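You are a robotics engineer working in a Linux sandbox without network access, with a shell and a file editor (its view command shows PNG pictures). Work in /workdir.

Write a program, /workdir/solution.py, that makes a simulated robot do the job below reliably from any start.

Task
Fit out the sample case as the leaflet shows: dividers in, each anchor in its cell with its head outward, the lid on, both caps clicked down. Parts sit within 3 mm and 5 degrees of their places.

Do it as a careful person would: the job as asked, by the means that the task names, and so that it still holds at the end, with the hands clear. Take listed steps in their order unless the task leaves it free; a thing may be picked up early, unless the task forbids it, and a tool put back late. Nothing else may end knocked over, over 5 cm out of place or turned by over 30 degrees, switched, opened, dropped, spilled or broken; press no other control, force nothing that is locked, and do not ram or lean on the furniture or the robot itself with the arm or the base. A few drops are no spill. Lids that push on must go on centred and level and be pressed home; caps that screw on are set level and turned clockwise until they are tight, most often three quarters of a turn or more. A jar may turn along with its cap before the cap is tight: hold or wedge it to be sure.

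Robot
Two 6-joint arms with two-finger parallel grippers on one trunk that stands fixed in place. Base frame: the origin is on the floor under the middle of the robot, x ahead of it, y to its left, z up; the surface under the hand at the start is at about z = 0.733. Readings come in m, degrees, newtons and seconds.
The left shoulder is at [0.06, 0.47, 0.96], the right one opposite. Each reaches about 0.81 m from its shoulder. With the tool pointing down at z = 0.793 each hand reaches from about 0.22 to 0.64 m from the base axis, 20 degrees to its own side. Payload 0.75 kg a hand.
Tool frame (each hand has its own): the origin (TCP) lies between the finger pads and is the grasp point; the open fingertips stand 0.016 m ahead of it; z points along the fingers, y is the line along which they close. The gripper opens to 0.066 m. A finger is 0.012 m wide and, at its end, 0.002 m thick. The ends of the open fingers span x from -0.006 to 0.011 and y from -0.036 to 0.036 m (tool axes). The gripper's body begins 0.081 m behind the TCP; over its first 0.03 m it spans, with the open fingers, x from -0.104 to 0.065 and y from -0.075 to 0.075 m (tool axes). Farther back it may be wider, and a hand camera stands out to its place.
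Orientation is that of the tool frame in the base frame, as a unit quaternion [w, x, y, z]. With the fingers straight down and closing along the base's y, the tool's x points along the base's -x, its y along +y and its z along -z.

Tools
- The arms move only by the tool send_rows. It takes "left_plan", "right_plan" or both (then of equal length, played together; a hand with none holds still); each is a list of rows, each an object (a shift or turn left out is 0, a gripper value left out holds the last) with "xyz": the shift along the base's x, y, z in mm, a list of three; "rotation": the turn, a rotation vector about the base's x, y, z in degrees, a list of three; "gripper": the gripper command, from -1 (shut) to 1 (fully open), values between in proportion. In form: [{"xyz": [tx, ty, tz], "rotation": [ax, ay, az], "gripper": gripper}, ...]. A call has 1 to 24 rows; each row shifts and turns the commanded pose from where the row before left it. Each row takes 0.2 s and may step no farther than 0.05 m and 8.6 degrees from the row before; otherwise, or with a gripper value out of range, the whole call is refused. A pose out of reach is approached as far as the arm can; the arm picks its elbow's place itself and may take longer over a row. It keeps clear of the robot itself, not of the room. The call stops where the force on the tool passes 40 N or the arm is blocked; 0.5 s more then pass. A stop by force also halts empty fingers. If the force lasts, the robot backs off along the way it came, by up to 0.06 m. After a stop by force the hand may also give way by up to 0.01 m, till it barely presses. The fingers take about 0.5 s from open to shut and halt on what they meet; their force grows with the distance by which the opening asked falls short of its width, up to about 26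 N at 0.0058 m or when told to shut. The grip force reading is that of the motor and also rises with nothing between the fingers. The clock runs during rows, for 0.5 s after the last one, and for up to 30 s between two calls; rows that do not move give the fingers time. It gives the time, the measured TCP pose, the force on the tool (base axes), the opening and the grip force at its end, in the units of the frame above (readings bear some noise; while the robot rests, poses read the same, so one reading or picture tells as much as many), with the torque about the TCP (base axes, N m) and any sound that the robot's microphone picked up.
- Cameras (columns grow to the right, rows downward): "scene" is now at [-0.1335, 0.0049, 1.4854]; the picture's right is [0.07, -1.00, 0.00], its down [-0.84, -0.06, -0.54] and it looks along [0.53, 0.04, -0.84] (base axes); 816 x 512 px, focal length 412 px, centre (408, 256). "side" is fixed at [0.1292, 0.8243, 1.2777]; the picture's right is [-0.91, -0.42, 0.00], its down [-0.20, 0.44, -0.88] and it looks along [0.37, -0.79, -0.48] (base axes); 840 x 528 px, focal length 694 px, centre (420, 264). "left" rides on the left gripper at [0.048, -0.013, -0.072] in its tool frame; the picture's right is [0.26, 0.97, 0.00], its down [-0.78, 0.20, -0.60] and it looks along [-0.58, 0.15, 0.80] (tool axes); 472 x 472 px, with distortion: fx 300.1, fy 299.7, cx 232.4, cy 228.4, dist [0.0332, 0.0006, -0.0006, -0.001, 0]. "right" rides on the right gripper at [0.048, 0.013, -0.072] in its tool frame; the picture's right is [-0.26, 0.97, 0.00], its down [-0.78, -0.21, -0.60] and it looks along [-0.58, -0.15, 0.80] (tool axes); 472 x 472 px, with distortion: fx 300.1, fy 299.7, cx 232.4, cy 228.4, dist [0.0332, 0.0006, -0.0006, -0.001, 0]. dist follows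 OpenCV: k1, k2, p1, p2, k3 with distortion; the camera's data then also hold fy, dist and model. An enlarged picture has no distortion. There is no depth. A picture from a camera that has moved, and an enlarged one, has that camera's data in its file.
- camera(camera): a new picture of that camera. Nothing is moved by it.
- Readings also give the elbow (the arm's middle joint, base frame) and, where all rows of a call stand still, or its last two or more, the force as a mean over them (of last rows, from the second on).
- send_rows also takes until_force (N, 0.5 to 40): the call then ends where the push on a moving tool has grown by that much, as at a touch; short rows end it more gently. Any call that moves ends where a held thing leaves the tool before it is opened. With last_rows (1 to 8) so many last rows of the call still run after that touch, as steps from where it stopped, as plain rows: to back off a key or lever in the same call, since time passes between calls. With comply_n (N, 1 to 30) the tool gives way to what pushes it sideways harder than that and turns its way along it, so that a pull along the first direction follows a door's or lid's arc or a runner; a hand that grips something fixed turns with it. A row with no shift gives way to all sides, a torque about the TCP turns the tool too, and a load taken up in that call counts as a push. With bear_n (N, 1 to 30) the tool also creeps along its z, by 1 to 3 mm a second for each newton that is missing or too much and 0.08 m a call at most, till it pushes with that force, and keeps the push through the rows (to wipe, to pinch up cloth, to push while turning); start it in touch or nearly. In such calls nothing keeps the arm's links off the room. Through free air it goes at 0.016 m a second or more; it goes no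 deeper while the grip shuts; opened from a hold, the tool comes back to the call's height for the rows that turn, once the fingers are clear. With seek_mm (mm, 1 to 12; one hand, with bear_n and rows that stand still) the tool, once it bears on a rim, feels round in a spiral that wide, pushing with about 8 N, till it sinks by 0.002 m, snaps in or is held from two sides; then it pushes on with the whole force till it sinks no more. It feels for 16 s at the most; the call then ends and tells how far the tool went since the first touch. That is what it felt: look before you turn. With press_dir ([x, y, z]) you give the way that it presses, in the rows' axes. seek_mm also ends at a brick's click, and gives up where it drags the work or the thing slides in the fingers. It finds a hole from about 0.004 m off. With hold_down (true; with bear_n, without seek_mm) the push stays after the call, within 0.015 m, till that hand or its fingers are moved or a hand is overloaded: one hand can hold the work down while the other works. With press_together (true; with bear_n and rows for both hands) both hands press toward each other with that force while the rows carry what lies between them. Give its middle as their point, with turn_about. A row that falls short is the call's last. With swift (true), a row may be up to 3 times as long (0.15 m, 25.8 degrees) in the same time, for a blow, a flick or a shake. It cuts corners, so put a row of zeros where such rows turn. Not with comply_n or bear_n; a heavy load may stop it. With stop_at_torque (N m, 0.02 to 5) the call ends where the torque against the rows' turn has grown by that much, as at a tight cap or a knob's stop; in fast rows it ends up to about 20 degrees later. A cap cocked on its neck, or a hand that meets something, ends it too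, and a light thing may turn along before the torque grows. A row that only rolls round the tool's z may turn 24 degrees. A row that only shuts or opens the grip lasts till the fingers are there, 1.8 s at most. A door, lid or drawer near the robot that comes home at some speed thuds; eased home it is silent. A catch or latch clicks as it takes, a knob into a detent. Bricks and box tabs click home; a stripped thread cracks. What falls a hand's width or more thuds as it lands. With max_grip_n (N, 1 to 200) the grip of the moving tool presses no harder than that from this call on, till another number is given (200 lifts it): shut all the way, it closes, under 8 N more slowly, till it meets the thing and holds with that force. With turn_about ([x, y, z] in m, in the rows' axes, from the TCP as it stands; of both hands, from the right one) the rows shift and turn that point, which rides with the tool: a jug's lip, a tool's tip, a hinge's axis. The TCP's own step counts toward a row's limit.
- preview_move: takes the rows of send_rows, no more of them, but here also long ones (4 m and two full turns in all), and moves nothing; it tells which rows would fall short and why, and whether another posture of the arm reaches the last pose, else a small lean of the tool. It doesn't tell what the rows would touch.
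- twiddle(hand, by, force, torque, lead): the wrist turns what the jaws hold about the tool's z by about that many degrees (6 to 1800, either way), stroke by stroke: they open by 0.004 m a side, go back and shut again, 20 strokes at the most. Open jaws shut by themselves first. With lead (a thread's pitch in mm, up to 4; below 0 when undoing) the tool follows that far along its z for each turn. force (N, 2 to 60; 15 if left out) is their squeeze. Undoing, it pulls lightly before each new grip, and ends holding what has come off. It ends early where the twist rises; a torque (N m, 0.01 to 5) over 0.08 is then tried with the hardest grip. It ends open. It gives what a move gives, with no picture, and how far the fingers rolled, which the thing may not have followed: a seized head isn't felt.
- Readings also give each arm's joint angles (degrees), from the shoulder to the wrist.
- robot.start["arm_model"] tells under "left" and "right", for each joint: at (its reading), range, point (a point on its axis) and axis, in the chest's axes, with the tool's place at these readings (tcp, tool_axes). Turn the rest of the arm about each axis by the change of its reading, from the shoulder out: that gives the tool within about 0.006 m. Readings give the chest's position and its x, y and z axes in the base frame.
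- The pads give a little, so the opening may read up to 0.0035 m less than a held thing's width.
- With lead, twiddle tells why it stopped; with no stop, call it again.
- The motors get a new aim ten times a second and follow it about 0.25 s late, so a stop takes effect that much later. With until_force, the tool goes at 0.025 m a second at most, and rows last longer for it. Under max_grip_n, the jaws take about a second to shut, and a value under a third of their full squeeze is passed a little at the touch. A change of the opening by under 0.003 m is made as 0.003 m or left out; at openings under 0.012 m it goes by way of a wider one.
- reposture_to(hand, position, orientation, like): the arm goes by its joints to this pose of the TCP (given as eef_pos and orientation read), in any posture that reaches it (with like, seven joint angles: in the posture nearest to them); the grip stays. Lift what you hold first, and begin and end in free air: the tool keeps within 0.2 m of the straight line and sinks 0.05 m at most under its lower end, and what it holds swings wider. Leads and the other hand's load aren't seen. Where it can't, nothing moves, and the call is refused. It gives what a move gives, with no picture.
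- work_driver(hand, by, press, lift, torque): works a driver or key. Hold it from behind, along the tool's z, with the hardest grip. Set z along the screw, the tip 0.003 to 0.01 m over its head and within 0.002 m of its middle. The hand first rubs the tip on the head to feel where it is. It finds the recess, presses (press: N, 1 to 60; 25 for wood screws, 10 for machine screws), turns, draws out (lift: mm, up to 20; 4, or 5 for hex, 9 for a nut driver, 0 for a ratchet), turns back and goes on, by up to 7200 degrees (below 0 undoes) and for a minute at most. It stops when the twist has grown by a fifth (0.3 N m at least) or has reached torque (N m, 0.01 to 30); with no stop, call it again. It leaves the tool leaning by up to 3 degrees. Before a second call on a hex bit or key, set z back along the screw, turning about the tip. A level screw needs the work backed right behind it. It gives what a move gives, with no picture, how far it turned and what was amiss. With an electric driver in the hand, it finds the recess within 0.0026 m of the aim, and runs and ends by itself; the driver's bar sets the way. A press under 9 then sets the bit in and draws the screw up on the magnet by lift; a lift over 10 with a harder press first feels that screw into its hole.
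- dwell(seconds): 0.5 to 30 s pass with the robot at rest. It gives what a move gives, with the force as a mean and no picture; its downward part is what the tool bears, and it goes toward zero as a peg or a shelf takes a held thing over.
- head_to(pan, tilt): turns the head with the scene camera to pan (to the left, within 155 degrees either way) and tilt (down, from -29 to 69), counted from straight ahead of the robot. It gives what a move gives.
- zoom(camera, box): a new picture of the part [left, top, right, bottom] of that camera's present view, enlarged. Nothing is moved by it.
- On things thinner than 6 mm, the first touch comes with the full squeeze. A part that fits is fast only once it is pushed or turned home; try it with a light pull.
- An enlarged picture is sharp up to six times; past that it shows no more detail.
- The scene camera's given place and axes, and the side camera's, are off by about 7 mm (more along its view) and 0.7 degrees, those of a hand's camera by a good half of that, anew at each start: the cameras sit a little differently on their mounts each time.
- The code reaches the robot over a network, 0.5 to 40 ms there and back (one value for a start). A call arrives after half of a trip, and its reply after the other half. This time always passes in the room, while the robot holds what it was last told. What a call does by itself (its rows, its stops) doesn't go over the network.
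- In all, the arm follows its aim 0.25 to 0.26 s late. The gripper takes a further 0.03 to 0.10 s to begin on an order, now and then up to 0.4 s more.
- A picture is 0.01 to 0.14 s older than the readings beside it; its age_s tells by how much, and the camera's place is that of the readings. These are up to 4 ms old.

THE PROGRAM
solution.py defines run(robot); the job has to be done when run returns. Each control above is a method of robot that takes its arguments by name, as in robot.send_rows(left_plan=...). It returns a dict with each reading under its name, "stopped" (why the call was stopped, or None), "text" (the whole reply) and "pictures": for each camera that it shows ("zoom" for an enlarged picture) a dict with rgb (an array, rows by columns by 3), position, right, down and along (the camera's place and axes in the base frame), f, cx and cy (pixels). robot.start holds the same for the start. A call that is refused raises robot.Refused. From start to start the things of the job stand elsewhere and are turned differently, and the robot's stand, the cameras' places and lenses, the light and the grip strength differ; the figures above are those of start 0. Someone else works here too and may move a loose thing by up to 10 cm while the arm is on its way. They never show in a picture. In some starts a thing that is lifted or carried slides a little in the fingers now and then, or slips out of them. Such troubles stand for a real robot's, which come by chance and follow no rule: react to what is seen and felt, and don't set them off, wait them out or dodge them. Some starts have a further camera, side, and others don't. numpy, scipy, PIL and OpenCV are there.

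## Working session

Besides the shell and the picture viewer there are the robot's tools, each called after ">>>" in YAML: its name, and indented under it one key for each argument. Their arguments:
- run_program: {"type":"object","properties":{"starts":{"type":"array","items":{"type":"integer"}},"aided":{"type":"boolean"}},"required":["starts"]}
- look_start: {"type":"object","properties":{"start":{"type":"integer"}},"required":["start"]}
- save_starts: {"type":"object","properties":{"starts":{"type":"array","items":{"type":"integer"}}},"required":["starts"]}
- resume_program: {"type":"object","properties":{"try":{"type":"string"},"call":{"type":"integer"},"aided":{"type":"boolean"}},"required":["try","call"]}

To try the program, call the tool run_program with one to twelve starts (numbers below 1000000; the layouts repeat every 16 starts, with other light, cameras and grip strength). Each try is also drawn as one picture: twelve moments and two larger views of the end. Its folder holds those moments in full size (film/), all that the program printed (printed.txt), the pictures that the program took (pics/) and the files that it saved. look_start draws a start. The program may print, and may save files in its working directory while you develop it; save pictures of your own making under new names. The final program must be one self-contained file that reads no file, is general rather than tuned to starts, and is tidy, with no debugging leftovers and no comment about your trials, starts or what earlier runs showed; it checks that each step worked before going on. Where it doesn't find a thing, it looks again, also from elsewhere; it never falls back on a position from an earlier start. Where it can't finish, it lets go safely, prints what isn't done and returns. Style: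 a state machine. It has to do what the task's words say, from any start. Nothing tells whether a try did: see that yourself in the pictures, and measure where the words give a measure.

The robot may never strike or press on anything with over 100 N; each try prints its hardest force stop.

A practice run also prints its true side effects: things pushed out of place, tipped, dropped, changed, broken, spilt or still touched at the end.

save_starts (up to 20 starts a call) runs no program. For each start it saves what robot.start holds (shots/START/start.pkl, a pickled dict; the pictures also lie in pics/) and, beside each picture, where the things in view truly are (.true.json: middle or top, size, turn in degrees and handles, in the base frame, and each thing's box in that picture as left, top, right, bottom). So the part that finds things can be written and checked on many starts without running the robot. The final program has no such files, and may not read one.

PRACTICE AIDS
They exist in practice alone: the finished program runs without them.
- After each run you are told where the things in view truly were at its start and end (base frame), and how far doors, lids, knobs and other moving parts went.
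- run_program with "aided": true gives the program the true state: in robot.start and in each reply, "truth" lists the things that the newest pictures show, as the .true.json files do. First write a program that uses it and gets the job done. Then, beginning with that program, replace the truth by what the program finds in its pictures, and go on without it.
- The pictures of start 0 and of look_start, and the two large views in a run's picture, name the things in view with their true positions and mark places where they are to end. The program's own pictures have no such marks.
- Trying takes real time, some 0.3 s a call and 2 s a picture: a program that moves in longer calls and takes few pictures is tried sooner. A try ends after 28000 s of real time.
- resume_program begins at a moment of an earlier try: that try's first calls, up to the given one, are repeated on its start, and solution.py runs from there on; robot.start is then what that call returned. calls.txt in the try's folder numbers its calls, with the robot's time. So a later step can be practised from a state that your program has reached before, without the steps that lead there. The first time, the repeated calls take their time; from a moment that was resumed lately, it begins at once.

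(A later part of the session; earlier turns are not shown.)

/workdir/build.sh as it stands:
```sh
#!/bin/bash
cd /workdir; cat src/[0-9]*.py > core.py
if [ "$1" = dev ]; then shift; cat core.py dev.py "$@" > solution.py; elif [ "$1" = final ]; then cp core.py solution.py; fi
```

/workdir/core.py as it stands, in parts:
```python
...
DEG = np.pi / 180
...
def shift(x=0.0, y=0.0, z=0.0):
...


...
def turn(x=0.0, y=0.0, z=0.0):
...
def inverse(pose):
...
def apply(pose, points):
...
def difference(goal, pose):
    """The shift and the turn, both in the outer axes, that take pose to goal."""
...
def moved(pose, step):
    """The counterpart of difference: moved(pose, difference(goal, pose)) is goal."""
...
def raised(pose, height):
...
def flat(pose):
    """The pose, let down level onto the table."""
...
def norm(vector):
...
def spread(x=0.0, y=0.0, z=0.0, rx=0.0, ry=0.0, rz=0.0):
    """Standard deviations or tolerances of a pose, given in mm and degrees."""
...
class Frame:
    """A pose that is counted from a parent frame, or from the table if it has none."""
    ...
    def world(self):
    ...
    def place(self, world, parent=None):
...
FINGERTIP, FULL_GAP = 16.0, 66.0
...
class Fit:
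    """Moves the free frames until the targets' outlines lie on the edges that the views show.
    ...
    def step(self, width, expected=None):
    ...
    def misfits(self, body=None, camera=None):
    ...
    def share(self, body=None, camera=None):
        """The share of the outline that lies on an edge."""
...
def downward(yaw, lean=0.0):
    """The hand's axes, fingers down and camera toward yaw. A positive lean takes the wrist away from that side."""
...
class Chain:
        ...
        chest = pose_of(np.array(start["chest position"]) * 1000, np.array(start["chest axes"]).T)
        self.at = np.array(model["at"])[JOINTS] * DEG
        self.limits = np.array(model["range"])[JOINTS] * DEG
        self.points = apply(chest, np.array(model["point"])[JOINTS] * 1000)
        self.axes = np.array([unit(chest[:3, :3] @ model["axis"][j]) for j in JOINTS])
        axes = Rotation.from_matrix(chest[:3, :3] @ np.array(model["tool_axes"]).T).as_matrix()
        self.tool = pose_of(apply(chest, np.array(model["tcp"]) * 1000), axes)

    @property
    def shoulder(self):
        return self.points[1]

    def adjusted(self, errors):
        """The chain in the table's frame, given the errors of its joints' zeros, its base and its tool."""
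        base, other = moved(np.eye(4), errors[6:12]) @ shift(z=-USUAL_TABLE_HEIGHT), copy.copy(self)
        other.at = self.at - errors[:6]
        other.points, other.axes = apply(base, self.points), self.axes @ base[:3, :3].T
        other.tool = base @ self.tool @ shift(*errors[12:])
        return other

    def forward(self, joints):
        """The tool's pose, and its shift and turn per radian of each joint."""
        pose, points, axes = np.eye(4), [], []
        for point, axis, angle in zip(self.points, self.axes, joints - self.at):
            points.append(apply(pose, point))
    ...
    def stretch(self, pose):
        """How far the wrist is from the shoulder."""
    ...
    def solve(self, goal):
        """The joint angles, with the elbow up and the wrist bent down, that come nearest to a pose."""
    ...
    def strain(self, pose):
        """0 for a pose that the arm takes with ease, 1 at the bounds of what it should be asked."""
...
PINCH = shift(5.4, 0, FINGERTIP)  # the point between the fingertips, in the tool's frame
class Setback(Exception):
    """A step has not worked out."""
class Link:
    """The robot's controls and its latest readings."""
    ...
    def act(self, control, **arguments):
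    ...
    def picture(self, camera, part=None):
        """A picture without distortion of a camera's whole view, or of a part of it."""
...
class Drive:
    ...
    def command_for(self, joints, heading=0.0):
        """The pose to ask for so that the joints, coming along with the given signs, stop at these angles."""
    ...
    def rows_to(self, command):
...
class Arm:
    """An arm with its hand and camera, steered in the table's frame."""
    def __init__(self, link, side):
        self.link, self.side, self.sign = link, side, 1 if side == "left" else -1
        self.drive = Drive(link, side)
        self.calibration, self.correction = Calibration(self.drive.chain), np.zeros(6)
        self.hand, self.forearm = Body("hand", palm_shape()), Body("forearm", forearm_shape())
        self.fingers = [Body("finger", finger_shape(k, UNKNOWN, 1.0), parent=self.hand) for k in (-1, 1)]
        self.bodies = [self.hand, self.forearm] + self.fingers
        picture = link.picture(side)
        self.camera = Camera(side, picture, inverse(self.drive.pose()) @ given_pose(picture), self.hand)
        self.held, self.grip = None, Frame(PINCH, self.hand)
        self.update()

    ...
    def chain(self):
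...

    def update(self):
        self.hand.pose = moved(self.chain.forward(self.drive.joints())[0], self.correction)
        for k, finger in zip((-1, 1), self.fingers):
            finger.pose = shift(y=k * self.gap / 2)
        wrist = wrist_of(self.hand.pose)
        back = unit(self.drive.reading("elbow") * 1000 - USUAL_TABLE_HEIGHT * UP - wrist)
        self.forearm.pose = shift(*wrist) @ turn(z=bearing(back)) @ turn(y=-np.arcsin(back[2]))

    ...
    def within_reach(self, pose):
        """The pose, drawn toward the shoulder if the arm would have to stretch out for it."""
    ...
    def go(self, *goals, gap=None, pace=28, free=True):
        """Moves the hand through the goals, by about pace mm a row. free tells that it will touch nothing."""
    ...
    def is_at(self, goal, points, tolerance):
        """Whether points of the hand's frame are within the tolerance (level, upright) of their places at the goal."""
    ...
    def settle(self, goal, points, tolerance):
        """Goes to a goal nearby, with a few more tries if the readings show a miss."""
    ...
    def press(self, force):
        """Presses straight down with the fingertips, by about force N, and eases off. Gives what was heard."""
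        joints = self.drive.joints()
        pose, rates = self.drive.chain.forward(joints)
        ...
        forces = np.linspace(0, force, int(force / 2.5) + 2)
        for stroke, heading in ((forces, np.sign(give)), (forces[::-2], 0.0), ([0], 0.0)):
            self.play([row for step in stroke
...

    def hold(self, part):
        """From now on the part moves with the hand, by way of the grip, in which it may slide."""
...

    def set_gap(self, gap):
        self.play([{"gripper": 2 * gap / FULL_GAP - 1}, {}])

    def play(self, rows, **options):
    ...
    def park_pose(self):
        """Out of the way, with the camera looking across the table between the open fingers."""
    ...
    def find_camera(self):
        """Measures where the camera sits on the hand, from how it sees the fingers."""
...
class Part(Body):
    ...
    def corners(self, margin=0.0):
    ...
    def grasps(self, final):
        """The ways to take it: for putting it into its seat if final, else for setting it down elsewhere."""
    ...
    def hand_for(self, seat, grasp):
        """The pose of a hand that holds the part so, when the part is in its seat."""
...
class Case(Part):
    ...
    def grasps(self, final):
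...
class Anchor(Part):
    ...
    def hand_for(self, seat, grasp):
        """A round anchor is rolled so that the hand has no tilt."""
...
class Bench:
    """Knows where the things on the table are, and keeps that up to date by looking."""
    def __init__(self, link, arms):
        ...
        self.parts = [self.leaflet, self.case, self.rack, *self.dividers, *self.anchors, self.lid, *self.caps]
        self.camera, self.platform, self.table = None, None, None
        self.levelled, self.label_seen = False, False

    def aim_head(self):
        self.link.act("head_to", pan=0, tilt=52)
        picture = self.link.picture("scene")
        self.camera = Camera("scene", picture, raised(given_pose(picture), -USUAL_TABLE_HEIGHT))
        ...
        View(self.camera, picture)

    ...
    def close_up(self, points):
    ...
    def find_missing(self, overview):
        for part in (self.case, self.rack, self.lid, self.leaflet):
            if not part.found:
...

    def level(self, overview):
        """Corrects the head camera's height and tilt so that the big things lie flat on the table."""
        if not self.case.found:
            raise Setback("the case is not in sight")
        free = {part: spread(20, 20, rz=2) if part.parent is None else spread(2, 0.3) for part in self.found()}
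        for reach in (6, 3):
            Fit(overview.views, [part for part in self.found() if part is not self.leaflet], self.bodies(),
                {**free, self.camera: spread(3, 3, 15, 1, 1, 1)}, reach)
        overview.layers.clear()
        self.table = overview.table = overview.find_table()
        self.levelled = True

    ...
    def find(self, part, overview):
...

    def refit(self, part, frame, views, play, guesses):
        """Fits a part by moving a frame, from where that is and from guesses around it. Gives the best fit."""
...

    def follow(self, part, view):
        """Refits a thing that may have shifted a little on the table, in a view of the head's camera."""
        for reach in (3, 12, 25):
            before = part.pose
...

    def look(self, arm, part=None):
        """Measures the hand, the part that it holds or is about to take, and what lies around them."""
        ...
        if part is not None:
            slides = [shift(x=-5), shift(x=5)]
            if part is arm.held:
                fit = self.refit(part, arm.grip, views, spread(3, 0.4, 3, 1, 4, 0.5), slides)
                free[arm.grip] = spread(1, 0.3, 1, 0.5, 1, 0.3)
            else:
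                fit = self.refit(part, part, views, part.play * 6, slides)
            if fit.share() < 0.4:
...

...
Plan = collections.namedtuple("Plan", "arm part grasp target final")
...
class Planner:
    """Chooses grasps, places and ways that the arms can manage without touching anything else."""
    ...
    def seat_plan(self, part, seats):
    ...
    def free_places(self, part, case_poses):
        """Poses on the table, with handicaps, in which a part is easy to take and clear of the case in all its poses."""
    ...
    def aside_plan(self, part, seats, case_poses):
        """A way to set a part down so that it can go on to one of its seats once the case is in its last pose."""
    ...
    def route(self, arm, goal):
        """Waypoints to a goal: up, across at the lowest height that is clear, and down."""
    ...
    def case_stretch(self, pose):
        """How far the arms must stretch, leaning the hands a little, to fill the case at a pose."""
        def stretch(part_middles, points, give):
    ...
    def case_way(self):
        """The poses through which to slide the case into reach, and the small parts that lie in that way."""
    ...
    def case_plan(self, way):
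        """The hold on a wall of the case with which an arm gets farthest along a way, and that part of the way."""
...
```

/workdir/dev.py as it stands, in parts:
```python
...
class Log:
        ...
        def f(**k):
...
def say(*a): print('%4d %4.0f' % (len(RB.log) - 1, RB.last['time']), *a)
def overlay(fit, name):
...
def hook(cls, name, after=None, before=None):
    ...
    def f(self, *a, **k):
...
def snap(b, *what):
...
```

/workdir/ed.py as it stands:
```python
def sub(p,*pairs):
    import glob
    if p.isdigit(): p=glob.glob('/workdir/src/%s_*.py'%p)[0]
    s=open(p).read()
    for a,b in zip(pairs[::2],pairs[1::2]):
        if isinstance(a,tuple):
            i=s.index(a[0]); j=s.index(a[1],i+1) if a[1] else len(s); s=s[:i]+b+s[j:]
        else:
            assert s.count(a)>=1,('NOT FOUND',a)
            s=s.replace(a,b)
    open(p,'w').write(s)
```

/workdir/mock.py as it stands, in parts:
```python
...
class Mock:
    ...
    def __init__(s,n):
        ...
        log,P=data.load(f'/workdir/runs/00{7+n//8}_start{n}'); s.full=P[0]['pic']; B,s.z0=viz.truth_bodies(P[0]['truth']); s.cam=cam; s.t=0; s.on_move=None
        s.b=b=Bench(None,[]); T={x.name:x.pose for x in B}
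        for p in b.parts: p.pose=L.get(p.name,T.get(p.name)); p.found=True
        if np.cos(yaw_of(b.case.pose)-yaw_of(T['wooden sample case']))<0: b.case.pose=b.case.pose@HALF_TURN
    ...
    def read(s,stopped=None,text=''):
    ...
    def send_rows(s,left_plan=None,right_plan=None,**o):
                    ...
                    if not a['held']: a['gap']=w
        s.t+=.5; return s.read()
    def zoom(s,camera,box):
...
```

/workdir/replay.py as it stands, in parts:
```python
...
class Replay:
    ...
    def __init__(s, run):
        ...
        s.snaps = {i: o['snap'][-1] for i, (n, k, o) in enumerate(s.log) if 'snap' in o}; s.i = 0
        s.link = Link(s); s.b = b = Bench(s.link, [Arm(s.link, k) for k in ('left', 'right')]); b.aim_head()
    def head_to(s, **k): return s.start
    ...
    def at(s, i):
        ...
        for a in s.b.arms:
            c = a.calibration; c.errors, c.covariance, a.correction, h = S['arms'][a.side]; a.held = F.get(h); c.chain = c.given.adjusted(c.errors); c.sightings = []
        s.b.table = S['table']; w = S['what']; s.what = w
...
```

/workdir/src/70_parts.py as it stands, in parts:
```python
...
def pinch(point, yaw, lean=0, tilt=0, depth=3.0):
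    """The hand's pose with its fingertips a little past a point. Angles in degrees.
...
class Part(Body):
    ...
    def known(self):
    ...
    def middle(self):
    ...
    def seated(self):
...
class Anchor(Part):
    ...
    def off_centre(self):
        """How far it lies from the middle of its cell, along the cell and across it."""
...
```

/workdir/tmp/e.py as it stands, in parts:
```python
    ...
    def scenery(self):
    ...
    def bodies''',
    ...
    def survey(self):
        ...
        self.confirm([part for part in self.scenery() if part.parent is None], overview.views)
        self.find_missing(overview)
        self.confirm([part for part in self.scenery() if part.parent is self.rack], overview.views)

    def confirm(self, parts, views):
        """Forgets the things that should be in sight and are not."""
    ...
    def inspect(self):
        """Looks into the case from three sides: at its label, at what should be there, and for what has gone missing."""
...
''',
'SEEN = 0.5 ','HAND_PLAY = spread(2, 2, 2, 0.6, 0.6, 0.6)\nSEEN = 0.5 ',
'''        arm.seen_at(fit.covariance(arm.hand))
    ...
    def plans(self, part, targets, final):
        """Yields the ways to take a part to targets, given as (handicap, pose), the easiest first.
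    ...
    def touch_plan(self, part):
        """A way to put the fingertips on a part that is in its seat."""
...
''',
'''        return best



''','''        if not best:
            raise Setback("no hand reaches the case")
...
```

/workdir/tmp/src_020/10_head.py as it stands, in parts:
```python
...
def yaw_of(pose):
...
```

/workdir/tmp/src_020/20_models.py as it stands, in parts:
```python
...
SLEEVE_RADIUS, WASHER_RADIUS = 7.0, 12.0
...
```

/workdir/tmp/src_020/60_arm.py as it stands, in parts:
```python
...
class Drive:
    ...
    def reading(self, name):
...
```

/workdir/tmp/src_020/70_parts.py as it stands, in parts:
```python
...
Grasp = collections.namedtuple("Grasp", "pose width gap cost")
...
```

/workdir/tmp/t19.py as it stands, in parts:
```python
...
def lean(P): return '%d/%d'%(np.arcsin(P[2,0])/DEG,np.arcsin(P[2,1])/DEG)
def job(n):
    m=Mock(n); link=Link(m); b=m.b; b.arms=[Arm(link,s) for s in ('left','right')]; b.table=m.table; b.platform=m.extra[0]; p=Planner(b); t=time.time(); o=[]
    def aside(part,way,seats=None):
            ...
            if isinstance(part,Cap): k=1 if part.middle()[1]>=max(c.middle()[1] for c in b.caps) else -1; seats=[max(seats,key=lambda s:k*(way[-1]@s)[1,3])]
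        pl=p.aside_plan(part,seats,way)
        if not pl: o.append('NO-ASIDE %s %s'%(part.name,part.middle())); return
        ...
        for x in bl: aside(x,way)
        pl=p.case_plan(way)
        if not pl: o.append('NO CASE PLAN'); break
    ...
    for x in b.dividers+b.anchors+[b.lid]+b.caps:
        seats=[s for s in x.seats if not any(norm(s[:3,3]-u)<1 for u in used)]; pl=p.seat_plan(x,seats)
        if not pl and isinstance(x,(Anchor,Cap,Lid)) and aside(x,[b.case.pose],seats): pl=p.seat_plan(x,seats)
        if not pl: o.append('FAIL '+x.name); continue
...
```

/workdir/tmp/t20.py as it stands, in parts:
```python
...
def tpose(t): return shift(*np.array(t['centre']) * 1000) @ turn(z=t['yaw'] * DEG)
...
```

```bash
cd /workdir && sed -i "s/^'''        return best\$/'''        return best/" tmp/e.py && ./py - <<'E'
s=open('tmp/e.py').read().replace("return best\n\n\n\n''',","return best\n\n\n''',"); exec(s)
sub('80','''        self.find_missing(overview)
        self.confirm([part for part in self.scenery() if part.parent is self.rack], overview.views)
''','''        if not self.case.found:
            self.find(self.case, overview)
        if not self.case.found:
            raise Setback("the case is not in sight")
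        if all(arm.calibrated for arm in self.arms):
            self.inspect()
        self.find_missing(overview)
        self.confirm([part for part in self.scenery() if part.parent is self.rack], overview.views)
''','(self.case, self.rack, self.lid, self.leaflet)','(self.rack, self.lid, self.leaflet)',
'''        if not self.case.found:
            raise Setback("the case is not in sight")
        free = {part: spread(20''','''        free = {part: spread(20''',
('        for reach in (3, 12, 25):','    def look('),'''        before, results = part.pose, []
        for reach in (3, 12, 25):
            part.pose = before
            Fit([view], [part], self.bodies(), {part: spread(reach, reach, rz=reach / 3)}, reach)
            fit = Fit([view], [part], self.bodies(), {part: spread(1, 1, rz=0.3)}, 3)
            if len(fit.misfits()) < 20 or fit.share() > 0.72:
                return
            results.append((fit.share(), part.pose))
        share, part.pose = max(results, key=first)
        if share < SEEN:
            part.pose = before
            raise Setback(f"the {part.name} is not where it was")

''',
'''            slides = [shift(x=-5), shift(x=5)]
            if part is arm.held:
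                fit = self.refit(part, arm.grip, views, spread(3, 0.4, 3, 1, 4, 0.5), slides)
''','''            if part is arm.held:
                fit = self.refit(part, arm.grip, views, spread(3, 0.4, 3, 1, 4, 0.5), SLIDES, SLIPS)
''','part.play * 6, slides)','part.play * 6, SLIDES)',
('    def refit(','    def follow'),'''    def refit(self, part, frame, views, play, guesses, far_guesses=()):
        """Fits a part by moving a frame, from where that is and from guesses around it. Gives the best fit."""
        start, results = frame.pose, []
        for guess, enough in [(g, 0.93) for g in (np.eye(4), *guesses)] + [(g, 0.7) for g in far_guesses]:
            if results and max(results, key=first)[0] > enough:
                break
            frame.pose = start @ guess
            for reach in (5, 3):
                fit = Fit(views, [part], self.bodies(), {frame: play}, reach)
            results.append((fit.share() - 0.01 * bool(results), frame.pose, fit))
        _, frame.pose, fit = max(results, key=first)
        return fit

''',
'SEEN = 0.5 ','''SLIDES = [shift(x=-5), shift(x=5)]
SLIPS = [shift(x=x) @ turn(y=angle * DEG) for x in (0, -11, 11) for angle in (0, -7, 7, -15, 15, -25, 25)][1:]
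SEEN = 0.5 ''')
sub('60','self.held, self.grip = None, Frame(PINCH, self.hand)','self.plan, self.grip, self.calibrated = None, Frame(PINCH, self.hand), False',
'''    def update(self):''','''    @property
    def held(self):
        return self.plan.part if self.plan else None

    def feels(self, width):
        """Whether the shut fingers have stopped on something that wide."""
        return max(0.8, width - 4.5) < self.gap < width + 2

    def update(self):''',
('    def hold(self, part)','    def set_gap'),'''    def hold(self, plan):
        """From now on the plan's part moves with the hand, by way of the grip, in which it may slide."""
        self.plan, self.grip.pose = plan, PINCH
        plan.part.place(plan.part.world(), self.grip)

    def rise(self, height):
        self.go(self.within_reach(raised(self.hand.pose, height)), pace=8)

''',
('        for stroke, heading in ((forces','    def hold('),'''        heard = ""
        for stroke, heading in ((forces, np.sign(give)), (forces[::-2], 0.0), ([0], 0.0)):
            self.play([row for step in stroke
                       for row in self.drive.rows_to(self.drive.command_for(joints + give * step, heading))] + [{}])
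            heard += self.link.readings["text"]
        return "click" in heard.lower()

''','Gives what was heard.','Tells whether it clicked.')
E
cat > src/88_work.py <<'E'
# ------------------------------------------------------------------------------------------- handling

FINGERTIPS = np.array([[5.4, -10, FINGERTIP], [5.4, 10, FINGERTIP]])
DROP_HEIGHT = 11.0  # the least height of an anchor over its seat at which the fingers have room to open
ROLLING_RATIO = 1.7  # the way of a fingertip on an anchor's sleeve for each mm that the anchor rolls


class Worker:
    """Carries out plans, and looks before and after each step."""

    def __init__(self, bench, planner):
        self.bench, self.planner, self.arms = bench, planner, bench.arms

    def park(self, arm):
        if norm(difference(arm.park_pose(), arm.hand.pose)[:3]) > 70:
            arm.go(*self.planner.route(arm, arm.park_pose()), gap=None if arm.held else FULL_GAP, pace=32)

    def travel(self, arm, goal, gap=None):
        """Takes a hand through free air to a pose, with the other arm out of the way."""
        for other in self.arms:
            if other is not arm:
                self.park(other)
        goal = arm.within_reach(goal)
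        up, over = self.planner.route(arm, goal)
        arm.go(up)
        arm.go(over, goal, gap=gap)

    def line_up(self, arm, part, goal, points, tolerance):
        """Looks and moves by turns until points of the hand's frame are where goal() wants them."""
        for attempt in range(7):
            self.bench.look(arm, part)
            if arm.is_at(goal(), points(), np.array(tolerance) * (1 + attempt / 8)):
                return
            if arm.chain.strain(goal()) > 1.5:
                raise Setback(f"the {arm.side} arm can't take the pose for the {part.name}")
            arm.settle(goal(), points(), np.array(tolerance) * 0.8)
        raise Setback(f"the {arm.side} hand does not come to rest at the {part.name}")

    def close_in(self, plan, height, tolerance):
        """Lines an empty hand up at a height over its grasp."""
        self.line_up(plan.arm, plan.part, lambda: raised(plan.part.world() @ plan.grasp.pose, height),
                     lambda: FINGERTIPS, tolerance)

    def approach(self, plan):
        self.travel(plan.arm, raised(plan.part.world() @ plan.grasp.pose, 32), plan.grasp.gap)
        self.close_in(plan, 24, (2.5, 12))

    def grip(self, plan):
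        arm, part = plan.arm, plan.part
        self.approach(plan)
        arm.settle(part.world() @ plan.grasp.pose, FINGERTIPS, (1.0, 0.8))
        self.close_in(plan, 0, (1.3, 1.0))
        arm.set_gap(0)
        if not arm.feels(plan.grasp.width):
            raise Setback(f"the {arm.side} hand has not got hold of the {part.name}")

    def carry(self, plan, height):
        """Takes a part, unless the hand has it already, and brings it to a height over its target."""
        if not plan.arm.held:
            self.grip(plan)
            plan.arm.hold(plan)
            plan.arm.rise(25)
        plan.arm.plan = plan
        self.travel(plan.arm, self.aim(plan, height))

    def aim(self, plan, height):
        """The pose of the hand in which the part that it holds is at a height over its target."""
        target = self.bench.case.world() @ plan.target if plan.final else plan.target
        return raised(plan.part.hand_for(target, inverse(plan.part.world()) @ plan.arm.hand.pose), height)

    def hover(self, plan, height, tolerance):
        arm, part = plan.arm, plan.part
        self.line_up(arm, part, lambda: self.aim(plan, height),
                     lambda: apply(inverse(arm.hand.pose) @ part.world(), part.ends()), tolerance)

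    def miss(self, plan):
        """How far the ends of a held part are from their places in its seat."""
        ends = plan.part.ends()
        return apply(plan.part.world(), ends) - apply(self.bench.case.world() @ plan.target, ends)

    def sink(self, plan, *heights):
        """Lowers the held part gently, and looks how far its higher end is then over its seat."""
        plan.arm.go(*[self.aim(plan, height) for height in heights], pace=2.5, free=False)
        self.bench.look(plan.arm, plan.part)
        return self.miss(plan)[:, 2].max()

    def thread(self, plan):
        """Lowers the held part into its grooves or onto its pins. Where it catches, it is lifted and tried again."""
        arm, entry = plan.arm, plan.part.entry
        for _ in range(8):
            self.hover(plan, entry + 4, (1.3, 2.5))
            if self.sink(plan, entry + 2, entry - 5) < entry - 0.9 and self.sink(plan, entry - 11) < entry - 4:
                if self.sink(plan, -1) > 1.5:
                    arm.press(5)
                return
            arm.go(raised(arm.hand.pose, 7), pace=4, free=False)
        raise Setback(f"the {plan.part.name} does not go in")

    def let_go(self, plan, gap):
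        """Opens the hand, takes the part to lie at its target, and rises."""
        arm, part = plan.arm, plan.part
        arm.set_gap(gap)
        arm.plan, part.pose, part.parent = None, plan.target, self.bench.case if plan.final else None
        arm.rise(30)

    def set_aside(self, plan):
        self.carry(plan, 16)
        self.hover(plan, 12, (6, 10))
        plan.arm.go(self.aim(plan, -1), pace=5, free=False)
        self.let_go(plan, plan.grasp.gap)
        self.bench.look(plan.arm, plan.part)

    def seat(self, plan):
        arm, part = plan.arm, plan.part
        self.carry(plan, part.entry + 12)
        if isinstance(part, Anchor):
            self.hover(plan, part.entry + 6, (2, 12))
            self.hover(plan, DROP_HEIGHT, (0.9, 1.2))
        else:
            self.thread(plan)
        self.let_go(plan, arm.gap + part.slack)
        self.bench.look(arm, part)

    def roll_to_centre(self, plan):
        """Rolls an anchor to the middle of its cell under the shut fingertips."""
        arm, anchor = plan.arm, plan.part
        self.approach(plan)
        self.close_in(plan, 6, (1.0, 1.5))
        off = self.bench.case.world()[:3, 1] * anchor.off_centre()[1]
        start = shift(*off * (ROLLING_RATIO - 1) / 2) @ anchor.world() @ plan.grasp.pose
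        end = shift(*-off * ROLLING_RATIO) @ start
        arm.go(raised(start, 3), raised(start, -2), raised(end, -2), raised(end, 6), pace=1.2, free=False)
        arm.rise(25)
        self.bench.look(arm, anchor)

    def click_down(self, plan):
        """Presses on a cap with the shut fingertips, harder each time. Tells whether it clicked."""
        arm, cap = plan.arm, plan.part
        self.approach(plan)
        self.close_in(plan, 6, (1.2, 2))
        arm.go(raised(cap.world() @ plan.grasp.pose, -2), pace=2.5, free=False)
        clicked = any(arm.press(force) for force in (10, 16, 22, 28, 33))
        arm.rise(30)
        self.bench.look(arm, cap)
        return clicked

    def slide_case(self, plan):
        arm, case = plan.arm, plan.part
        self.grip(plan)
        hold, lag = inverse(case.world()) @ arm.hand.pose, np.zeros(6)
        for pose in plan.target[1:] + plan.target[-1:]:
            aim, before = moved(pose, lag), arm.hand.pose
            arm.go(aim @ hold, pace=6, free=False)
            case.pose = flat(arm.hand.pose @ inverse(before) @ case.pose)
            self.bench.follow(case, self.bench.close_up(case.corners(35)))
            lag = difference(aim, case.pose)
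            if np.abs(lag / spread(25, 25, 1, 1, 1, 8)).max() > 1:
                break
        arm.go(arm.hand.pose, free=False)
        arm.set_gap(plan.grasp.gap)
        arm.rise(45)
        self.bench.look(arm, case)

    def withdraw(self, arm):
        """Frees a hand after a setback and lifts it. It keeps what it holds, unless that is in its seat already."""
        plan = arm.plan
        if plan and not arm.feels(plan.grasp.width):
            plan.part.place(plan.part.world())
            plan.part.found, arm.plan = False, None
        elif plan and plan.final and np.all(np.abs(self.miss(plan)) < [5, 5, min(plan.part.entry - 4, 14)]):
            self.let_go(plan, arm.gap + plan.part.slack)
        if not arm.held and 0.8 < arm.gap < 25:
            arm.set_gap(arm.gap + 5)
        if arm.hand.pose[2, 3] < 90:
            arm.rise(35)

    def put_down(self, arm):
        """Lays what a hand still holds on a free spot of the table."""
        part = arm.held
        plan = next(self.planner.plans(part, self.planner.free_places(part, []), False), None)
        if plan:
            self.carry(plan, 16)
            arm.go(self.aim(plan, -1), pace=5, free=False)
            self.let_go(plan, plan.grasp.gap)


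E
cat > src/90_job.py <<'E'
# ------------------------------------------------------------------------------------------------ job

TRIES = 8  # for each step with each part
CENTRED = 2.0  # how far an anchor may lie from the middle of its cell without being rolled back

# Poses for the left hand, mirrored for the right one: x, y, z, the camera's side and the lean in degrees.
CALIBRATION_VIEWS = [(480, 380, 150, 90, 20), (380, 200, 140, 180, 10), (400, 120, 140, -120, 10)]
SEARCH_VIEWS = [(330, 400, 150, 0, 0), (330, 240, 150, 0, 0), (330, 70, 150, 0, 0), (480, 150, 170, 100, 20),
                (520, 380, 190, 180, 15), (450, 330, 190, -90, 10)]


def hand_poses(arm, views):
    return [shift(x, arm.sign * y, z) @ downward(arm.sign * yaw * DEG, lean * DEG) for x, y, z, yaw, lean in views]


class Stuck(Exception):
    """A step has been tried too often."""


class Job:
    """The state machine. Each state is a method that does its step and gives the next state, or None at the end."""

    def __init__(self, robot):
        link = Link(robot)
        self.arms = [Arm(link, side) for side in ("left", "right")]
        self.bench = Bench(link, self.arms)
        self.planner = Planner(self.bench)
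        self.worker = Worker(self.bench, self.planner)
        self.part, self.tries, self.clicked = self.bench.case, collections.Counter(), set()

    def run(self):
        state = self.get_ready
        while state:
            try:
                state = state()
            except Setback as setback:
                print(f"Setback: {setback}.")
                state = self.recover
            except Stuck as stuck:
                print(f"Giving up: {stuck}.")
                state = self.give_up

    def attempt(self, step, limit=TRIES):
        self.tries[step, self.part] += 1
        if self.tries[step, self.part] > limit:
            raise Stuck(f"could not {step} the {self.part.name}")

    def undone(self):
        return [part for part in self.bench.kit if not part.seated() or isinstance(part, Cap) and part not in self.clicked]

    def get_ready(self):
        for arm in self.arms:
            arm.go(arm.park_pose(), gap=FULL_GAP)
        return self.survey

    def survey(self):
        for arm in self.arms:
            self.worker.park(arm)
        self.bench.survey()
        if not all(arm.calibrated for arm in self.arms):
            return self.calibrate
        unseen = [part for part in self.bench.kit if not part.known() and not isinstance(part, Cap)]
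        if unseen and not self.tries["find", unseen[0]]:
            self.part = unseen[0]
            return self.search
        return self.place_case

    def calibrate(self):
        """Shows each hand's camera the table from a few poses, which tells how the arm truly moves."""
        for arm in (arm for arm in self.arms if not arm.calibrated):
            for number, pose in enumerate(hand_poses(arm, CALIBRATION_VIEWS + SEARCH_VIEWS[3:])):
                self.worker.travel(arm, pose, 30)
                if number == 0:
                    arm.find_camera()
                with contextlib.suppress(Setback):
                    self.bench.look(arm)
                arm.calibrated = len(arm.calibration.sightings) >= len(CALIBRATION_VIEWS)
                if arm.calibrated:
                    break
            else:
                raise Setback(f"the {arm.side} camera does not see what it should")
        return self.survey

    def search(self):
        """Looks for a part with the hands' cameras, into the corners that the head's camera can't see."""
        self.attempt("find", 4)
        for arm in self.planner.free_arms():
            for pose in hand_poses(arm, SEARCH_VIEWS):
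                self.worker.travel(arm, pose, FULL_GAP)
                self.bench.search(arm)
                if self.part.known():
                    return self.place_case
        return self.survey

    def place_case(self):
        """Slides the case to where both arms reach all of it, after clearing its way."""
        way, in_the_way = self.planner.case_way()
        if len(way) == 1 or self.tries["slide", self.bench.case] >= TRIES:
            return self.choose
        self.part = in_the_way[0] if in_the_way else self.bench.case
        if in_the_way:
            self.attempt("set aside")
            self.worker.set_aside(self.planner.aside_plan(self.part, way))
            return self.place_case if len(in_the_way) > 1 else self.survey
        self.attempt("slide")
        self.worker.slide_case(self.planner.case_plan(way))
        return self.survey

    def choose(self):
        """Picks the next step of the leaflet."""
        if not self.undone():
            return self.finish
        self.part = self.undone()[0]
        if not self.part.known():
            return self.search
        if isinstance(self.part, Anchor) and not self.bench.label_seen:
            raise Setback("the case's label is not in sight")
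        if self.part is self.bench.lid and len(self.planner.free_arms()) == 2:
            return self.check_anchors
        return self.click if self.part.seated() else self.fit_part

    def fit_part(self):
        """Puts a part into its seat, or else to a spot from which that can be done."""
        plan = self.planner.seat_plan(self.part)
        if plan and (plan.arm.plan or plan).final:
            self.attempt("seat")
            self.clicked.discard(self.part)
            self.worker.seat(plan)
        else:
            self.attempt("set aside")
            self.worker.set_aside(self.planner.aside_plan(self.part, [self.bench.case.pose]))
        return self.choose

    def check_anchors(self):
        """Looks at everything that the lid will cover, and rolls stray anchors to the middles of their cells."""
        for arm in self.arms:
            self.worker.park(arm)
        self.bench.inspect()
        if self.undone()[0] is not self.bench.lid:
            return self.survey
        strays = [anchor for anchor in self.bench.anchors
                  if abs(anchor.off_centre()[1]) > CENTRED and self.tries["centre", anchor] < TRIES]
        for self.part in strays:
            self.attempt("centre")
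            self.worker.roll_to_centre(self.planner.touch_plan(self.part))
        return self.choose if strays else self.fit_part

    def click(self):
        self.attempt("click down", 3)
        if self.worker.click_down(self.planner.touch_plan(self.part)):
            self.clicked.add(self.part)
        return self.choose

    def finish(self):
        for arm in self.arms:
            self.worker.park(arm)
        self.bench.inspect()
        return self.survey if self.undone() else None

    def recover(self):
        self.attempt("get past the setbacks with", 2 * TRIES)
        for arm in self.arms:
            self.worker.withdraw(arm)
        return self.survey

    def give_up(self):
        for arm in self.arms:
            with contextlib.suppress(Setback):
                self.worker.withdraw(arm)
                if arm.held:
                    self.worker.put_down(arm)
                self.worker.park(arm)
        print("Not done: " + ", ".join(part.name for part in self.undone()) + ".")


def run(robot):
    Job(robot).run()
E
./py - <<'E'
from ed import sub
sub('80',('        self.camera, self.platform, self.table = None','        picture = self.link.picture("scene")'),'''        self.table, self.levelled, self.label_seen = None, False, False
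        self.link.act("head_to", pan=0, tilt=52)
''')
sub('replay.py','; b.aim_head()','','a.held = F.get(h)','a.plan = Plan(a, F[h], None, None, True) if h else None; a.calibrated = True')
sub('mock.py','s.b=b=Bench(None,[])','''s.b=b=Bench(type('L',(),dict(act=lambda *a,**k:0,picture=lambda *a:st['pictures']['scene']))(),[])''','p.pose=L.get(p.name,T.get(p.name)); p.found=True','p.pose=L.get(p.name,T.get(p.name)); p.found=True; p.parent=None',
"s.t+=.5; return s.read()","s.t+=.5; return s.read()")
E
./build.sh; ./py - <<'E'
from core import *; from mock import Mock
m=Mock(3); link=Link(m)
for s in ('left','right'):
    a=Arm(link,s); print([round(a.chain.strain(p),2) for p in hand_poses(a,CALIBRATION_VIEWS+SEARCH_VIEWS)],[int(a.chain.solve(p)[5]/DEG) for p in hand_poses(a,CALIBRATION_VIEWS+SEARCH_VIEWS)])
E
```

```text
[0.0, 0.0, 0.0, np.float64(1.04), 0.0, 0.0, 1.07, 0.33, 0.0] [-61, 34, 97, -165, -139, -124, -40, 9, 100]
[0.0, 0.0, 0.0, np.float64(1.04), 0.0, 0.0, 1.07, 0.32, 0.0] [-61, 34, 97, -165, -139, -124, -40, 9, 100]
```

```bash
cd /workdir && cat > tmp/common.py <<'E'

def _look(s,f,arm,part=None):
    say('look',arm.side[0],part.name if part else '',*['%.2f'%v for v in [f.share(p,c) for p in (None,part) for c in (arm.camera,s.camera,s.arms[arm is s.arms[0]].camera)]],'dh',(difference(arm.hand.pose,s._h)/U).round(1),*(('grip',(difference(arm.grip.pose,PINCH)/U).round(1)) if arm.held else ())); overlay(f,'')
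hook(Bench,'look',after=_look,before=lambda s,arm,part=None:setattr(s,'_h',arm.hand.pose))
hook(Arm,'go',after=lambda s,r,*g,**k:say('  go',g[-1][:3,3].round(0),'miss',(difference(s.hand.pose,g[-1])/U).round(1)))
hook(Arm,'set_gap',after=lambda s,r,g:say('  gap',round(g,1),'->',round(s.gap,1),s.drive.reading('finger_force')))
hook(Arm,'press',after=lambda s,r,g:say('  pressed',g,r,s.hand.pose[:3,3],[(np.array(l[2][s.side+'_eef_pos'])*1000).round(1).tolist() for l in RB.log[-3:]],RB.log[-3][2][s.side+'_force']))
hook(Worker,'sink',after=lambda s,r,p,*h:say('  sink',h,s.miss(p).round(1).ravel()))
def true_of(part):
    if not RB.truth: return
    C=tpose(RB.truth['wooden sample case']); C[2,3]=RB.truth['wooden sample case']['foot_top_z'][0]*1000
    T=RB.whites if 'long' in part.name else [RB.truth.get({'cross divider':'red cross divider'}.get(part.name,part.name))]
    if T[0] is None: return
    me=apply(inverse(B.case.world()),part.middle()); L=min((inverse(C)@tpose(t) for t in T),key=lambda L:norm(L[:3,3]-me))
    return min(((L[:3,3]-apply(s,(part.shape.low+part.shape.high)/2)).round(1) for s in part.seats),key=norm)
def seen_of(p): return min((p.miss(s) for s in p.seats),key=norm).round(1).ravel() if p.parent is B.case and p.found else None
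hook(Worker,'seat',after=lambda s,r,p:say('SEATED',p.part.name,seen_of(p.part),'true',true_of(p.part)),before=lambda s,p:say('SEAT',p.part.name,p.arm.side,(np.arcsin(p.grasp.pose[2,:2])/DEG).round()))
hook(Worker,'set_aside',before=lambda s,p:say('ASIDE',p.part.name,p.arm.side,p.part.middle().round(),(np.arcsin(p.grasp.pose[2,:2])/DEG).round(),p.target[:3,3].round()))
hook(Worker,'slide_case',before=lambda s,p:say('SLIDE',p.arm.side,p.grasp.pose[:3,3].round(),len(p.target),[(*t[:2,3].round().tolist(),round(yaw_of(t)/DEG)) for t in (p.target[0],p.target[-1])]))
hook(Worker,'roll_to_centre',before=lambda s,p:setattr(s,'_o',(p.part.off_centre().round(1),true_of(p.part))),after=lambda s,r,p:say('ROLLED',p.part.name,p.arm.side,p.grasp.gap,*s._o,'->',Anchor.off_centre(p.part).round(1),true_of(p.part)))
hook(Worker,'click_down',after=lambda s,r,p:say('CLICKED',p.part.name,p.arm.side,r,seen_of(p.part)))
hook(Bench,'survey',before=lambda s:snap(s,'survey'),after=lambda s,r:say('SURVEY missing',[p.name for p in s.parts if not p.known()],'case',s.case.pose[:2,3].round(),round(yaw_of(s.case.pose)/DEG),s.label_seen,RB.truth.get('wooden sample case',{}).get('yaw')))
def _insp(s,r):
    A=[a for a in s.anchors if a.seated()]
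    if A: say('INSPECT x',np.array([a.off_centre()[0] for a in A]).round(1),'y',np.array([a.off_centre()[1] for a in A]).round(1),'not seated',[p.name for p in s.kit if not p.seated()][:4],*[seen_of(p) for p in s.kit[-3:] if p.parent is s.case])
    if A and RB.truth: say('   TRUE x',np.array([true_of(a)[0] for a in A]),'y',np.array([true_of(a)[1] for a in A]))
hook(Bench,'inspect',before=lambda s:snap(s,'inspect'),after=_insp)
hook(Bench,'search',before=lambda s,a:snap(s,'search',a.side),after=lambda s,r,a:say('SEARCH',a.side,'missing',[p.name for p in s.parts if not p.known()]))
def _init(s,r,rb):
    global B,P,W,J
    J,B,P,W=s,s.bench,s.planner,s.worker
hook(Job,'__init__',after=_init)
hook(Job,'run',after=lambda s,r:say('RESULT undone',[p.name for p in s.undone()]))
E
cat > tmp/m3.py <<'E'

_hover=Worker.hover; _let=Worker.let_go
def variant(p): return (B.anchors.index(p)+int(RB.start['left_eef_pos'][0]*1e4))%4
def hover(s,plan,h,tol):
    if h==DROP_HEIGHT and isinstance(plan.part,Anchor): h=(11,8,11,6.5)[variant(plan.part)]
    _hover(s,plan,h,tol)
def let_go(s,plan,gap):
    arm,part=plan.arm,plan.part
    if not(plan.final and isinstance(part,Anchor)): return _let(s,plan,gap)
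    v=variant(part); m=(s.miss(plan)@B.case.world()[:3,:3]).mean(0).round(1); g=lambda x:{'gripper':x/33-1}; g0=arm.gap; h0=arm.hand.pose
    if v==1: arm.play([g(g0-4.6),{},{},g(g0-1.5),{},{},g(g0+1.6),{},{}])
    elif v==2: arm.play([g(0),{},{}],max_grip_n=4); arm.play([g(gap),{},{}],max_grip_n=4)
    else: arm.play([g(gap),{}])
    say('X release',v,m,'gap %.1f %.1f'%(g0,arm.gap),arm.drive.reading('finger_force'),'hand',(difference(arm.hand.pose,h0)/U).round(1))
    if v==2: arm.play([{}],max_grip_n=200)
    if arm.gap<g0+1.0: arm.set_gap(gap)
    arm.plan,part.pose,part.parent=None,plan.target,B.case; arm.rise(30)
Worker.hover=hover; Worker.let_go=let_go
def touches(self):
    gap=7*(B.anchors.index(self)%2)
    return [Grasp(pinch((self.waist,0,SLEEVE_RADIUS-gap/8+5*np.sin(abs(lean)*DEG)),yaw,lean,depth=0),0,gap,abs(lean)/40) for yaw in (0,180) for lean in (0,-9,9,-17,17,-24,24,-32)]
Anchor.touches=touches
_check=Job.check_anchors
def check(s):
    if not hasattr(s,'_x'):
        s._x=1
        for a in B.arms: W.park(a)
        B.inspect()
        for k,a in enumerate(B.anchors):
            if abs(a.off_centre()[1])<2 and k in (1,2,3,4,5,8):
                a.off_centre=lambda a=a,k=k:Anchor.off_centre(a)+[0,3.5*(-1)**(k//2)]
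                try: W.roll_to_centre(P.touch_plan(a))
                finally: del a.off_centre
    return _check(s)
Job.check_anchors=check
E
cat tmp/h1.py; cat > tmp/h1.py <<'E'
solution.Arm.press=lambda s,f:f>12
E
./build.sh dev tmp/common.py tmp/m3.py; (timeout 575 ./py mock.py 9 tmp/h1.py > tmp/mock9.txt 2>&1 &) ; sed -i 's/pl=p.aside_plan(part,seats,way)/pl=T(p.aside_plan,part,way)/; s/pl=p.case_plan(way)/pl=T(p.case_plan,way)/; s/p.seat_plan(x,seats)/p.seat_plan(x)/g; s/^def job(n):/def T(f,*a):\n    try: return f(*a)\n    except Setback: return None\ndef job(n):/; s/        if not pl and isinstance(x,(Anchor,Cap,Lid)) and/        for _ in range(3):\n          if not pl and isinstance(x,(Anchor,Cap,Lid)) and/; s/Pool(2)/Pool(1)/' tmp/t19.py; timeout 570 ./py tmp/t19.py "[0,2,4,6,10,14,15]"; grep -vE '  go |look |  gap|sink' tmp/mock9.txt | tail -30
```

```text
solution.Arm.press=lambda s,f:None
0 case [491 -75] -92 -> [353  20] -82 str 571 + + + + + right [114  69] -12/0 11; 7s
    NO-ASIDE gold dome anchor [708 198  10] NO-ASIDE gold dome anchor [708 198  10] NO-ASIDE gold dome anchor [708 198  10] FAIL gold dome anchor silver ey:13/0(0,8) silver st:-3/-27(9,8) NO-ASIDE second cap [631  25   9] NO-ASIDE second cap [631  25   9] NO-ASIDE second cap [631  25   9] FAIL second cap 10s
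2 case [ 574 -131] 11 -> [377  30] 91 str 586 + + + + right [-114   43] 0/0 11; 5s
    cross div:0/0(0,8) NO-ASIDE gold countersunk anchor [712 140  10] NO-ASIDE gold countersunk anchor [712 140  10] NO-ASIDE gold countersunk anchor [712 140  10] FAIL gold countersunk anchor aside[silver ho [606 124] 9/-29 0.5>[540 370]] aside[silver st [654 111] 9/-41 1.1>[540 370]] 8s
4 case [560 -30] 99 -> [385  30] 89 str 593 + + + + left [77 92] -12/0 11; 6s
    cross div:0/0(0,9) NO-ASIDE gold dome anchor [755 363  10] NO-ASIDE gold dome anchor [755 363  10] NO-ASIDE gold dome anchor [755 363  10] FAIL gold dome anchor gold coun:26/14(1,9) aside[silver ho [602 201] 4/-17 0.4>[510 280]] aside[silver st [680 194] 10/-35 0.9>[510 280]] lid:-41/0(9,0) aside[second ca [ 370 -270] 0/0 0.0>[335  -9]] 16s
6 case [486  87] -74 -> [353  30] -84 str 571 + + left [-24  92] -38/0 11; 6s
    aside[gold eye  [244 415] 4/-11 0.0>[330 560]] 10s
10 case [486   1] -97 -> [353  30] -87 str 569 + + right [ 17 -92] -12/0 11; 5s
    gold dome:-18/27(11,4) NO-ASIDE first cap [629 -29   9] NO-ASIDE first cap [629 -29   9] NO-ASIDE first cap [629 -29   9] FAIL first cap 7s
14 case [444  20] -93 -> [353  20] -83 str 572 + + right [ 28 -92] 12/0 11; 5s
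    silver ey:13/0(0,8) silver st:-3/-27(11,8) NO-ASIDE first cap [615 -18   9] NO-ASIDE first cap [615 -18   9] NO-ASIDE first cap [615 -18   9] FAIL first cap 8s
15 case [488  74] 4 -> [361  50] 34 str 588 right [-114  -74] 12/0 11; 1s
    cross div:9/0(0,9) aside[gold coun [492 435] 2/0 0.0>[510 430]] aside[gold coun [510 430] 2/0 0.0>[510 430]] aside[gold coun [510 430] 2/0 0.0>[510 430]] FAIL gold countersunk anchor aside[silver co [376 442] 2/0 0.0>[380 440]] aside[silver co [380 440] 2/0 0.0>[380 440]] aside[silver co [380 440] 2/0 0.0>[380 440]] FAIL silver countersunk anchor second ca:-23/0(9,0) 63s
  26   13 SURVEY missing [] case [465.  15.] 93 False -87.01094009293755
  65   63 SURVEY missing [] case [465.  15.] -87 True -87.01094009293755
  65   63 ASIDE gold stud anchor left [344. 221.  10.] [0. 0.] [430. 360.  10.]
  86   84 ASIDE silver dome anchor left [292. 199.  10.] [6. 0.] [290. 270.  10.]
 104  102 ASIDE first cap right [338. -38.   9.] [0. 0.] [ 470. -200.    0.]
 137  134 SURVEY missing [] case [465.  15.] -87 True -87.01094009293755
 137  134 SLIDE right [-10. -92.  30.] 11 [(465.0, 15.0, -87), (353.0, 30.0, -87)]
 187  178 SURVEY missing [] case [353.  30.] -87 True -87.01189320745253
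 187  178 SEAT cross divider right [0. 0.]
```

```bash
cd /workdir && sed -i 's/pl=p.aside_plan(x,x.seats,\[b.case.pose\]); print(.*/print("   picks",[(round(c,1),a.side[0],(np.arcsin(g.pose[2,:2])\/DEG).round().tolist()) for c,a,g in p.picks(x,x.grasps(False))[:6]])/' tmp/t23.py; ./py tmp/t23.py | cut -c1-200 | sed 's/np.float64//g'; cat > tmp/t24.py <<'E'
from core import *; from mock import Mock
np.set_printoptions(precision=1,suppress=True,linewidth=200)
m=Mock(15); link=Link(m); b=m.b; b.arms=[Arm(link,s) for s in ('left','right')]; b.table=m.table; b.platform=m.extra[0]; p=Planner(b)
print([(q.name[:5],q.middle()[:2].round().tolist(),round(yaw_of(q.world())/DEG)) for q in (b.leaflet,b.rack,b.lid,*b.caps)])
way,bl=p.case_way(); b.case.pose=way[-1]
x=b.anchors[4]; a=b.arms[0]
for g in x.grasps(True):
    if abs(g.pose[2,1])<.01: H=raised(b.case.pose@x.seats[0]@g.pose,24); print(np.arcsin(H[2,0])/DEG//1,int(a.chain.stretch(H)),end='; ')
for yaw in (-90,90):
  for y in (0,30,60): print(yaw,y,p.case_stretch(shift(350,y)@turn(z=yaw*DEG)))
E
./py tmp/t24.py;  grep -vE '  go |look |  gap|sink' tmp/mock9.txt | tail -5
```

```text
0 gold dome anchor [708.2 197.5  10.2] -52.017881127348325 leaflet [708.4 -95.6] -1.9191417780136528 case [490.6 -75. ] ['gold hook anchor', 'gold stud anchor', 'silver hook anchor', 'silver dome anch
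   1.15 left [33.8  0. ] 600 [ 17.1  75.7  25.9  23.8  52.2 134.7] inf [] 24.0
   1.16 left [ 20.8 -18. ] 601 [ 24.1  74.7  25.5  -6.3  52.3 152.3] inf [] 46.0
   1.16 left [-20.1  23.9] 601 [ 26.3  75.2  25.1 -14.4  50.2 -22.5] inf [] 40.0
   picks []
2 gold countersunk anchor [712.5 140.1   9.6] 81.52026457703043 leaflet [ 784.9 -148.4] -5.455513199025999 case [ 574.2 -130.6] ['gold hook anchor', 'gold stud anchor', 'silver dome anchor', 'first ca
   1.14 left [-27.3  41.9] 600 [  18.    79.5   27.1   54.5   42.4 -130. ] inf [('gold dome anchor', 5), ('silver stud anchor', 7)] -3.0
   1.16 left [ -3.  -41.9] 600 [ 31.4  77.3  25.5 -26.6  41.3 126.2] inf [('silver hook anchor', 2), ('silver stud anchor', 1)] 16.0
   1.16 left [-16.3  35.9] 601 [ 23.6  77.   25.3  19.3  40.4 -94.2] inf [('silver stud anchor', 5)] 20.0
   picks []
4 gold dome anchor [755.2 362.7  10.2] -124.50651685913357 leaflet [765.4  71.7] -7.543594297822683 case [560.  -29.9] ['gold hook anchor', 'silver dome anchor', 'first cap', 'second cap']
   1.15 left [-39.3 -23.9] 600 [ 18.9  78.2  26.5 -49.   52.9 108.8] inf [] 16.0
   1.15 left [18.1 23.9] 600 [  12.4   74.6   26.5  -13.9   50.7 -100.1] inf [] 38.0
   1.18 left [-18.1 -23.9] 602 [ 11.4  76.   23.  -12.9  52.6  78.1] inf [] 42.0
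   picks []
0 second cap [631.5  24.6   8.8] -2.534126074081777 leaflet [708.4 -95.6] -1.9191417780136528 case [490.6 -75. ] ['gold hook anchor', 'gold stud anchor', 'silver hook anchor', 'silver dome anchor', 'f
   1.14 left [-55.   0.] 600 [ 47.5  79.8  26.7 -56.3  44.1  76.9] inf [] 7.0
   1.15 right [-55.  -0.] 600 [ 36.2  79.9  26.4  41.5  26.7 -50.9] inf [] 7.0
   1.15 left [35. -0.] 600 [  39.1   75.6   26.4   -5.5   43.2 -170.7] inf [('silver hook anchor', 4)] 20.0
   picks []
10 first cap [629.3 -29.1   8.8] 8.864824545686707 leaflet [735.5  46.1] -4.293360491177513 case [486.2   1.5] ['gold stud anchor', 'second cap']
   1.16 right [35.  0.] 601 [ 34.4  76.4  24.9  15.4  46.3 153.1] inf [] 20.0
   1.18 right [-45.  -0.] 602 [ 30.5  79.2  22.4  37.   46.8 -56.6] inf [] 25.0
   1.18 left [-50.   0.] 602 [ 42.6  80.5  22.3 -10.6  27.8  13.6] inf [] 16.0
   picks []
14 first cap [615.5 -18.4   8.8] 12.871718749966565 leaflet [670.9 -89.4] 3.5525575346628555 case [443.7  20. ] ['silver dome anchor', 'second cap']
   1.17 right [-40.  -0.] 601 [ 44.7  77.   24.5 -27.8  46.6  45.4] inf [] 34.0
   1.17 right [-35.  -0.] 601 [ 41.3  76.3  23.9 -10.7  46.1  18.5] inf [] 42.0
   1.17 left [40.  0.] 602 [ 40.   78.1  23.6   7.4  38.7 168.7] inf [] 7.0
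   picks []
[('leafl', [815.0, 116.0], 8), ('rack', [392.0, -227.0], -55), ('lid', [655.0, -284.0], 86), ('first', [308.0, 194.0], -15), ('secon', [650.0, 210.0], 3)]
2.0 590; -7.0 592; 11.0 589; -15.0 596; 19.0 589; -22.0 600; 26.0 591; -30.0 606; -3.0 590; -12.0 589; 6.0 594; -20.0 589; 14.0 598; -27.0 590; 21.0 602; -35.0 592; -90 0 593.72999804625
-90 30 570.2443253378327
-90 60 587.9688683765493
90 0 593.7299980462501
90 30 570.2443253378327
90 60 587.9688683765494
 104  102 ASIDE first cap right [338. -38.   9.] [0. 0.] [ 470. -200.    0.]
 137  134 SURVEY missing [] case [465.  15.] -87 True -87.01094009293755
 137  134 SLIDE right [-10. -92.  30.] 11 [(465.0, 15.0, -87), (353.0, 30.0, -87)]
 187  178 SURVEY missing [] case [353.  30.] -87 True -87.01189320745253
 187  178 SEAT cross divider right [0. 0.]
```

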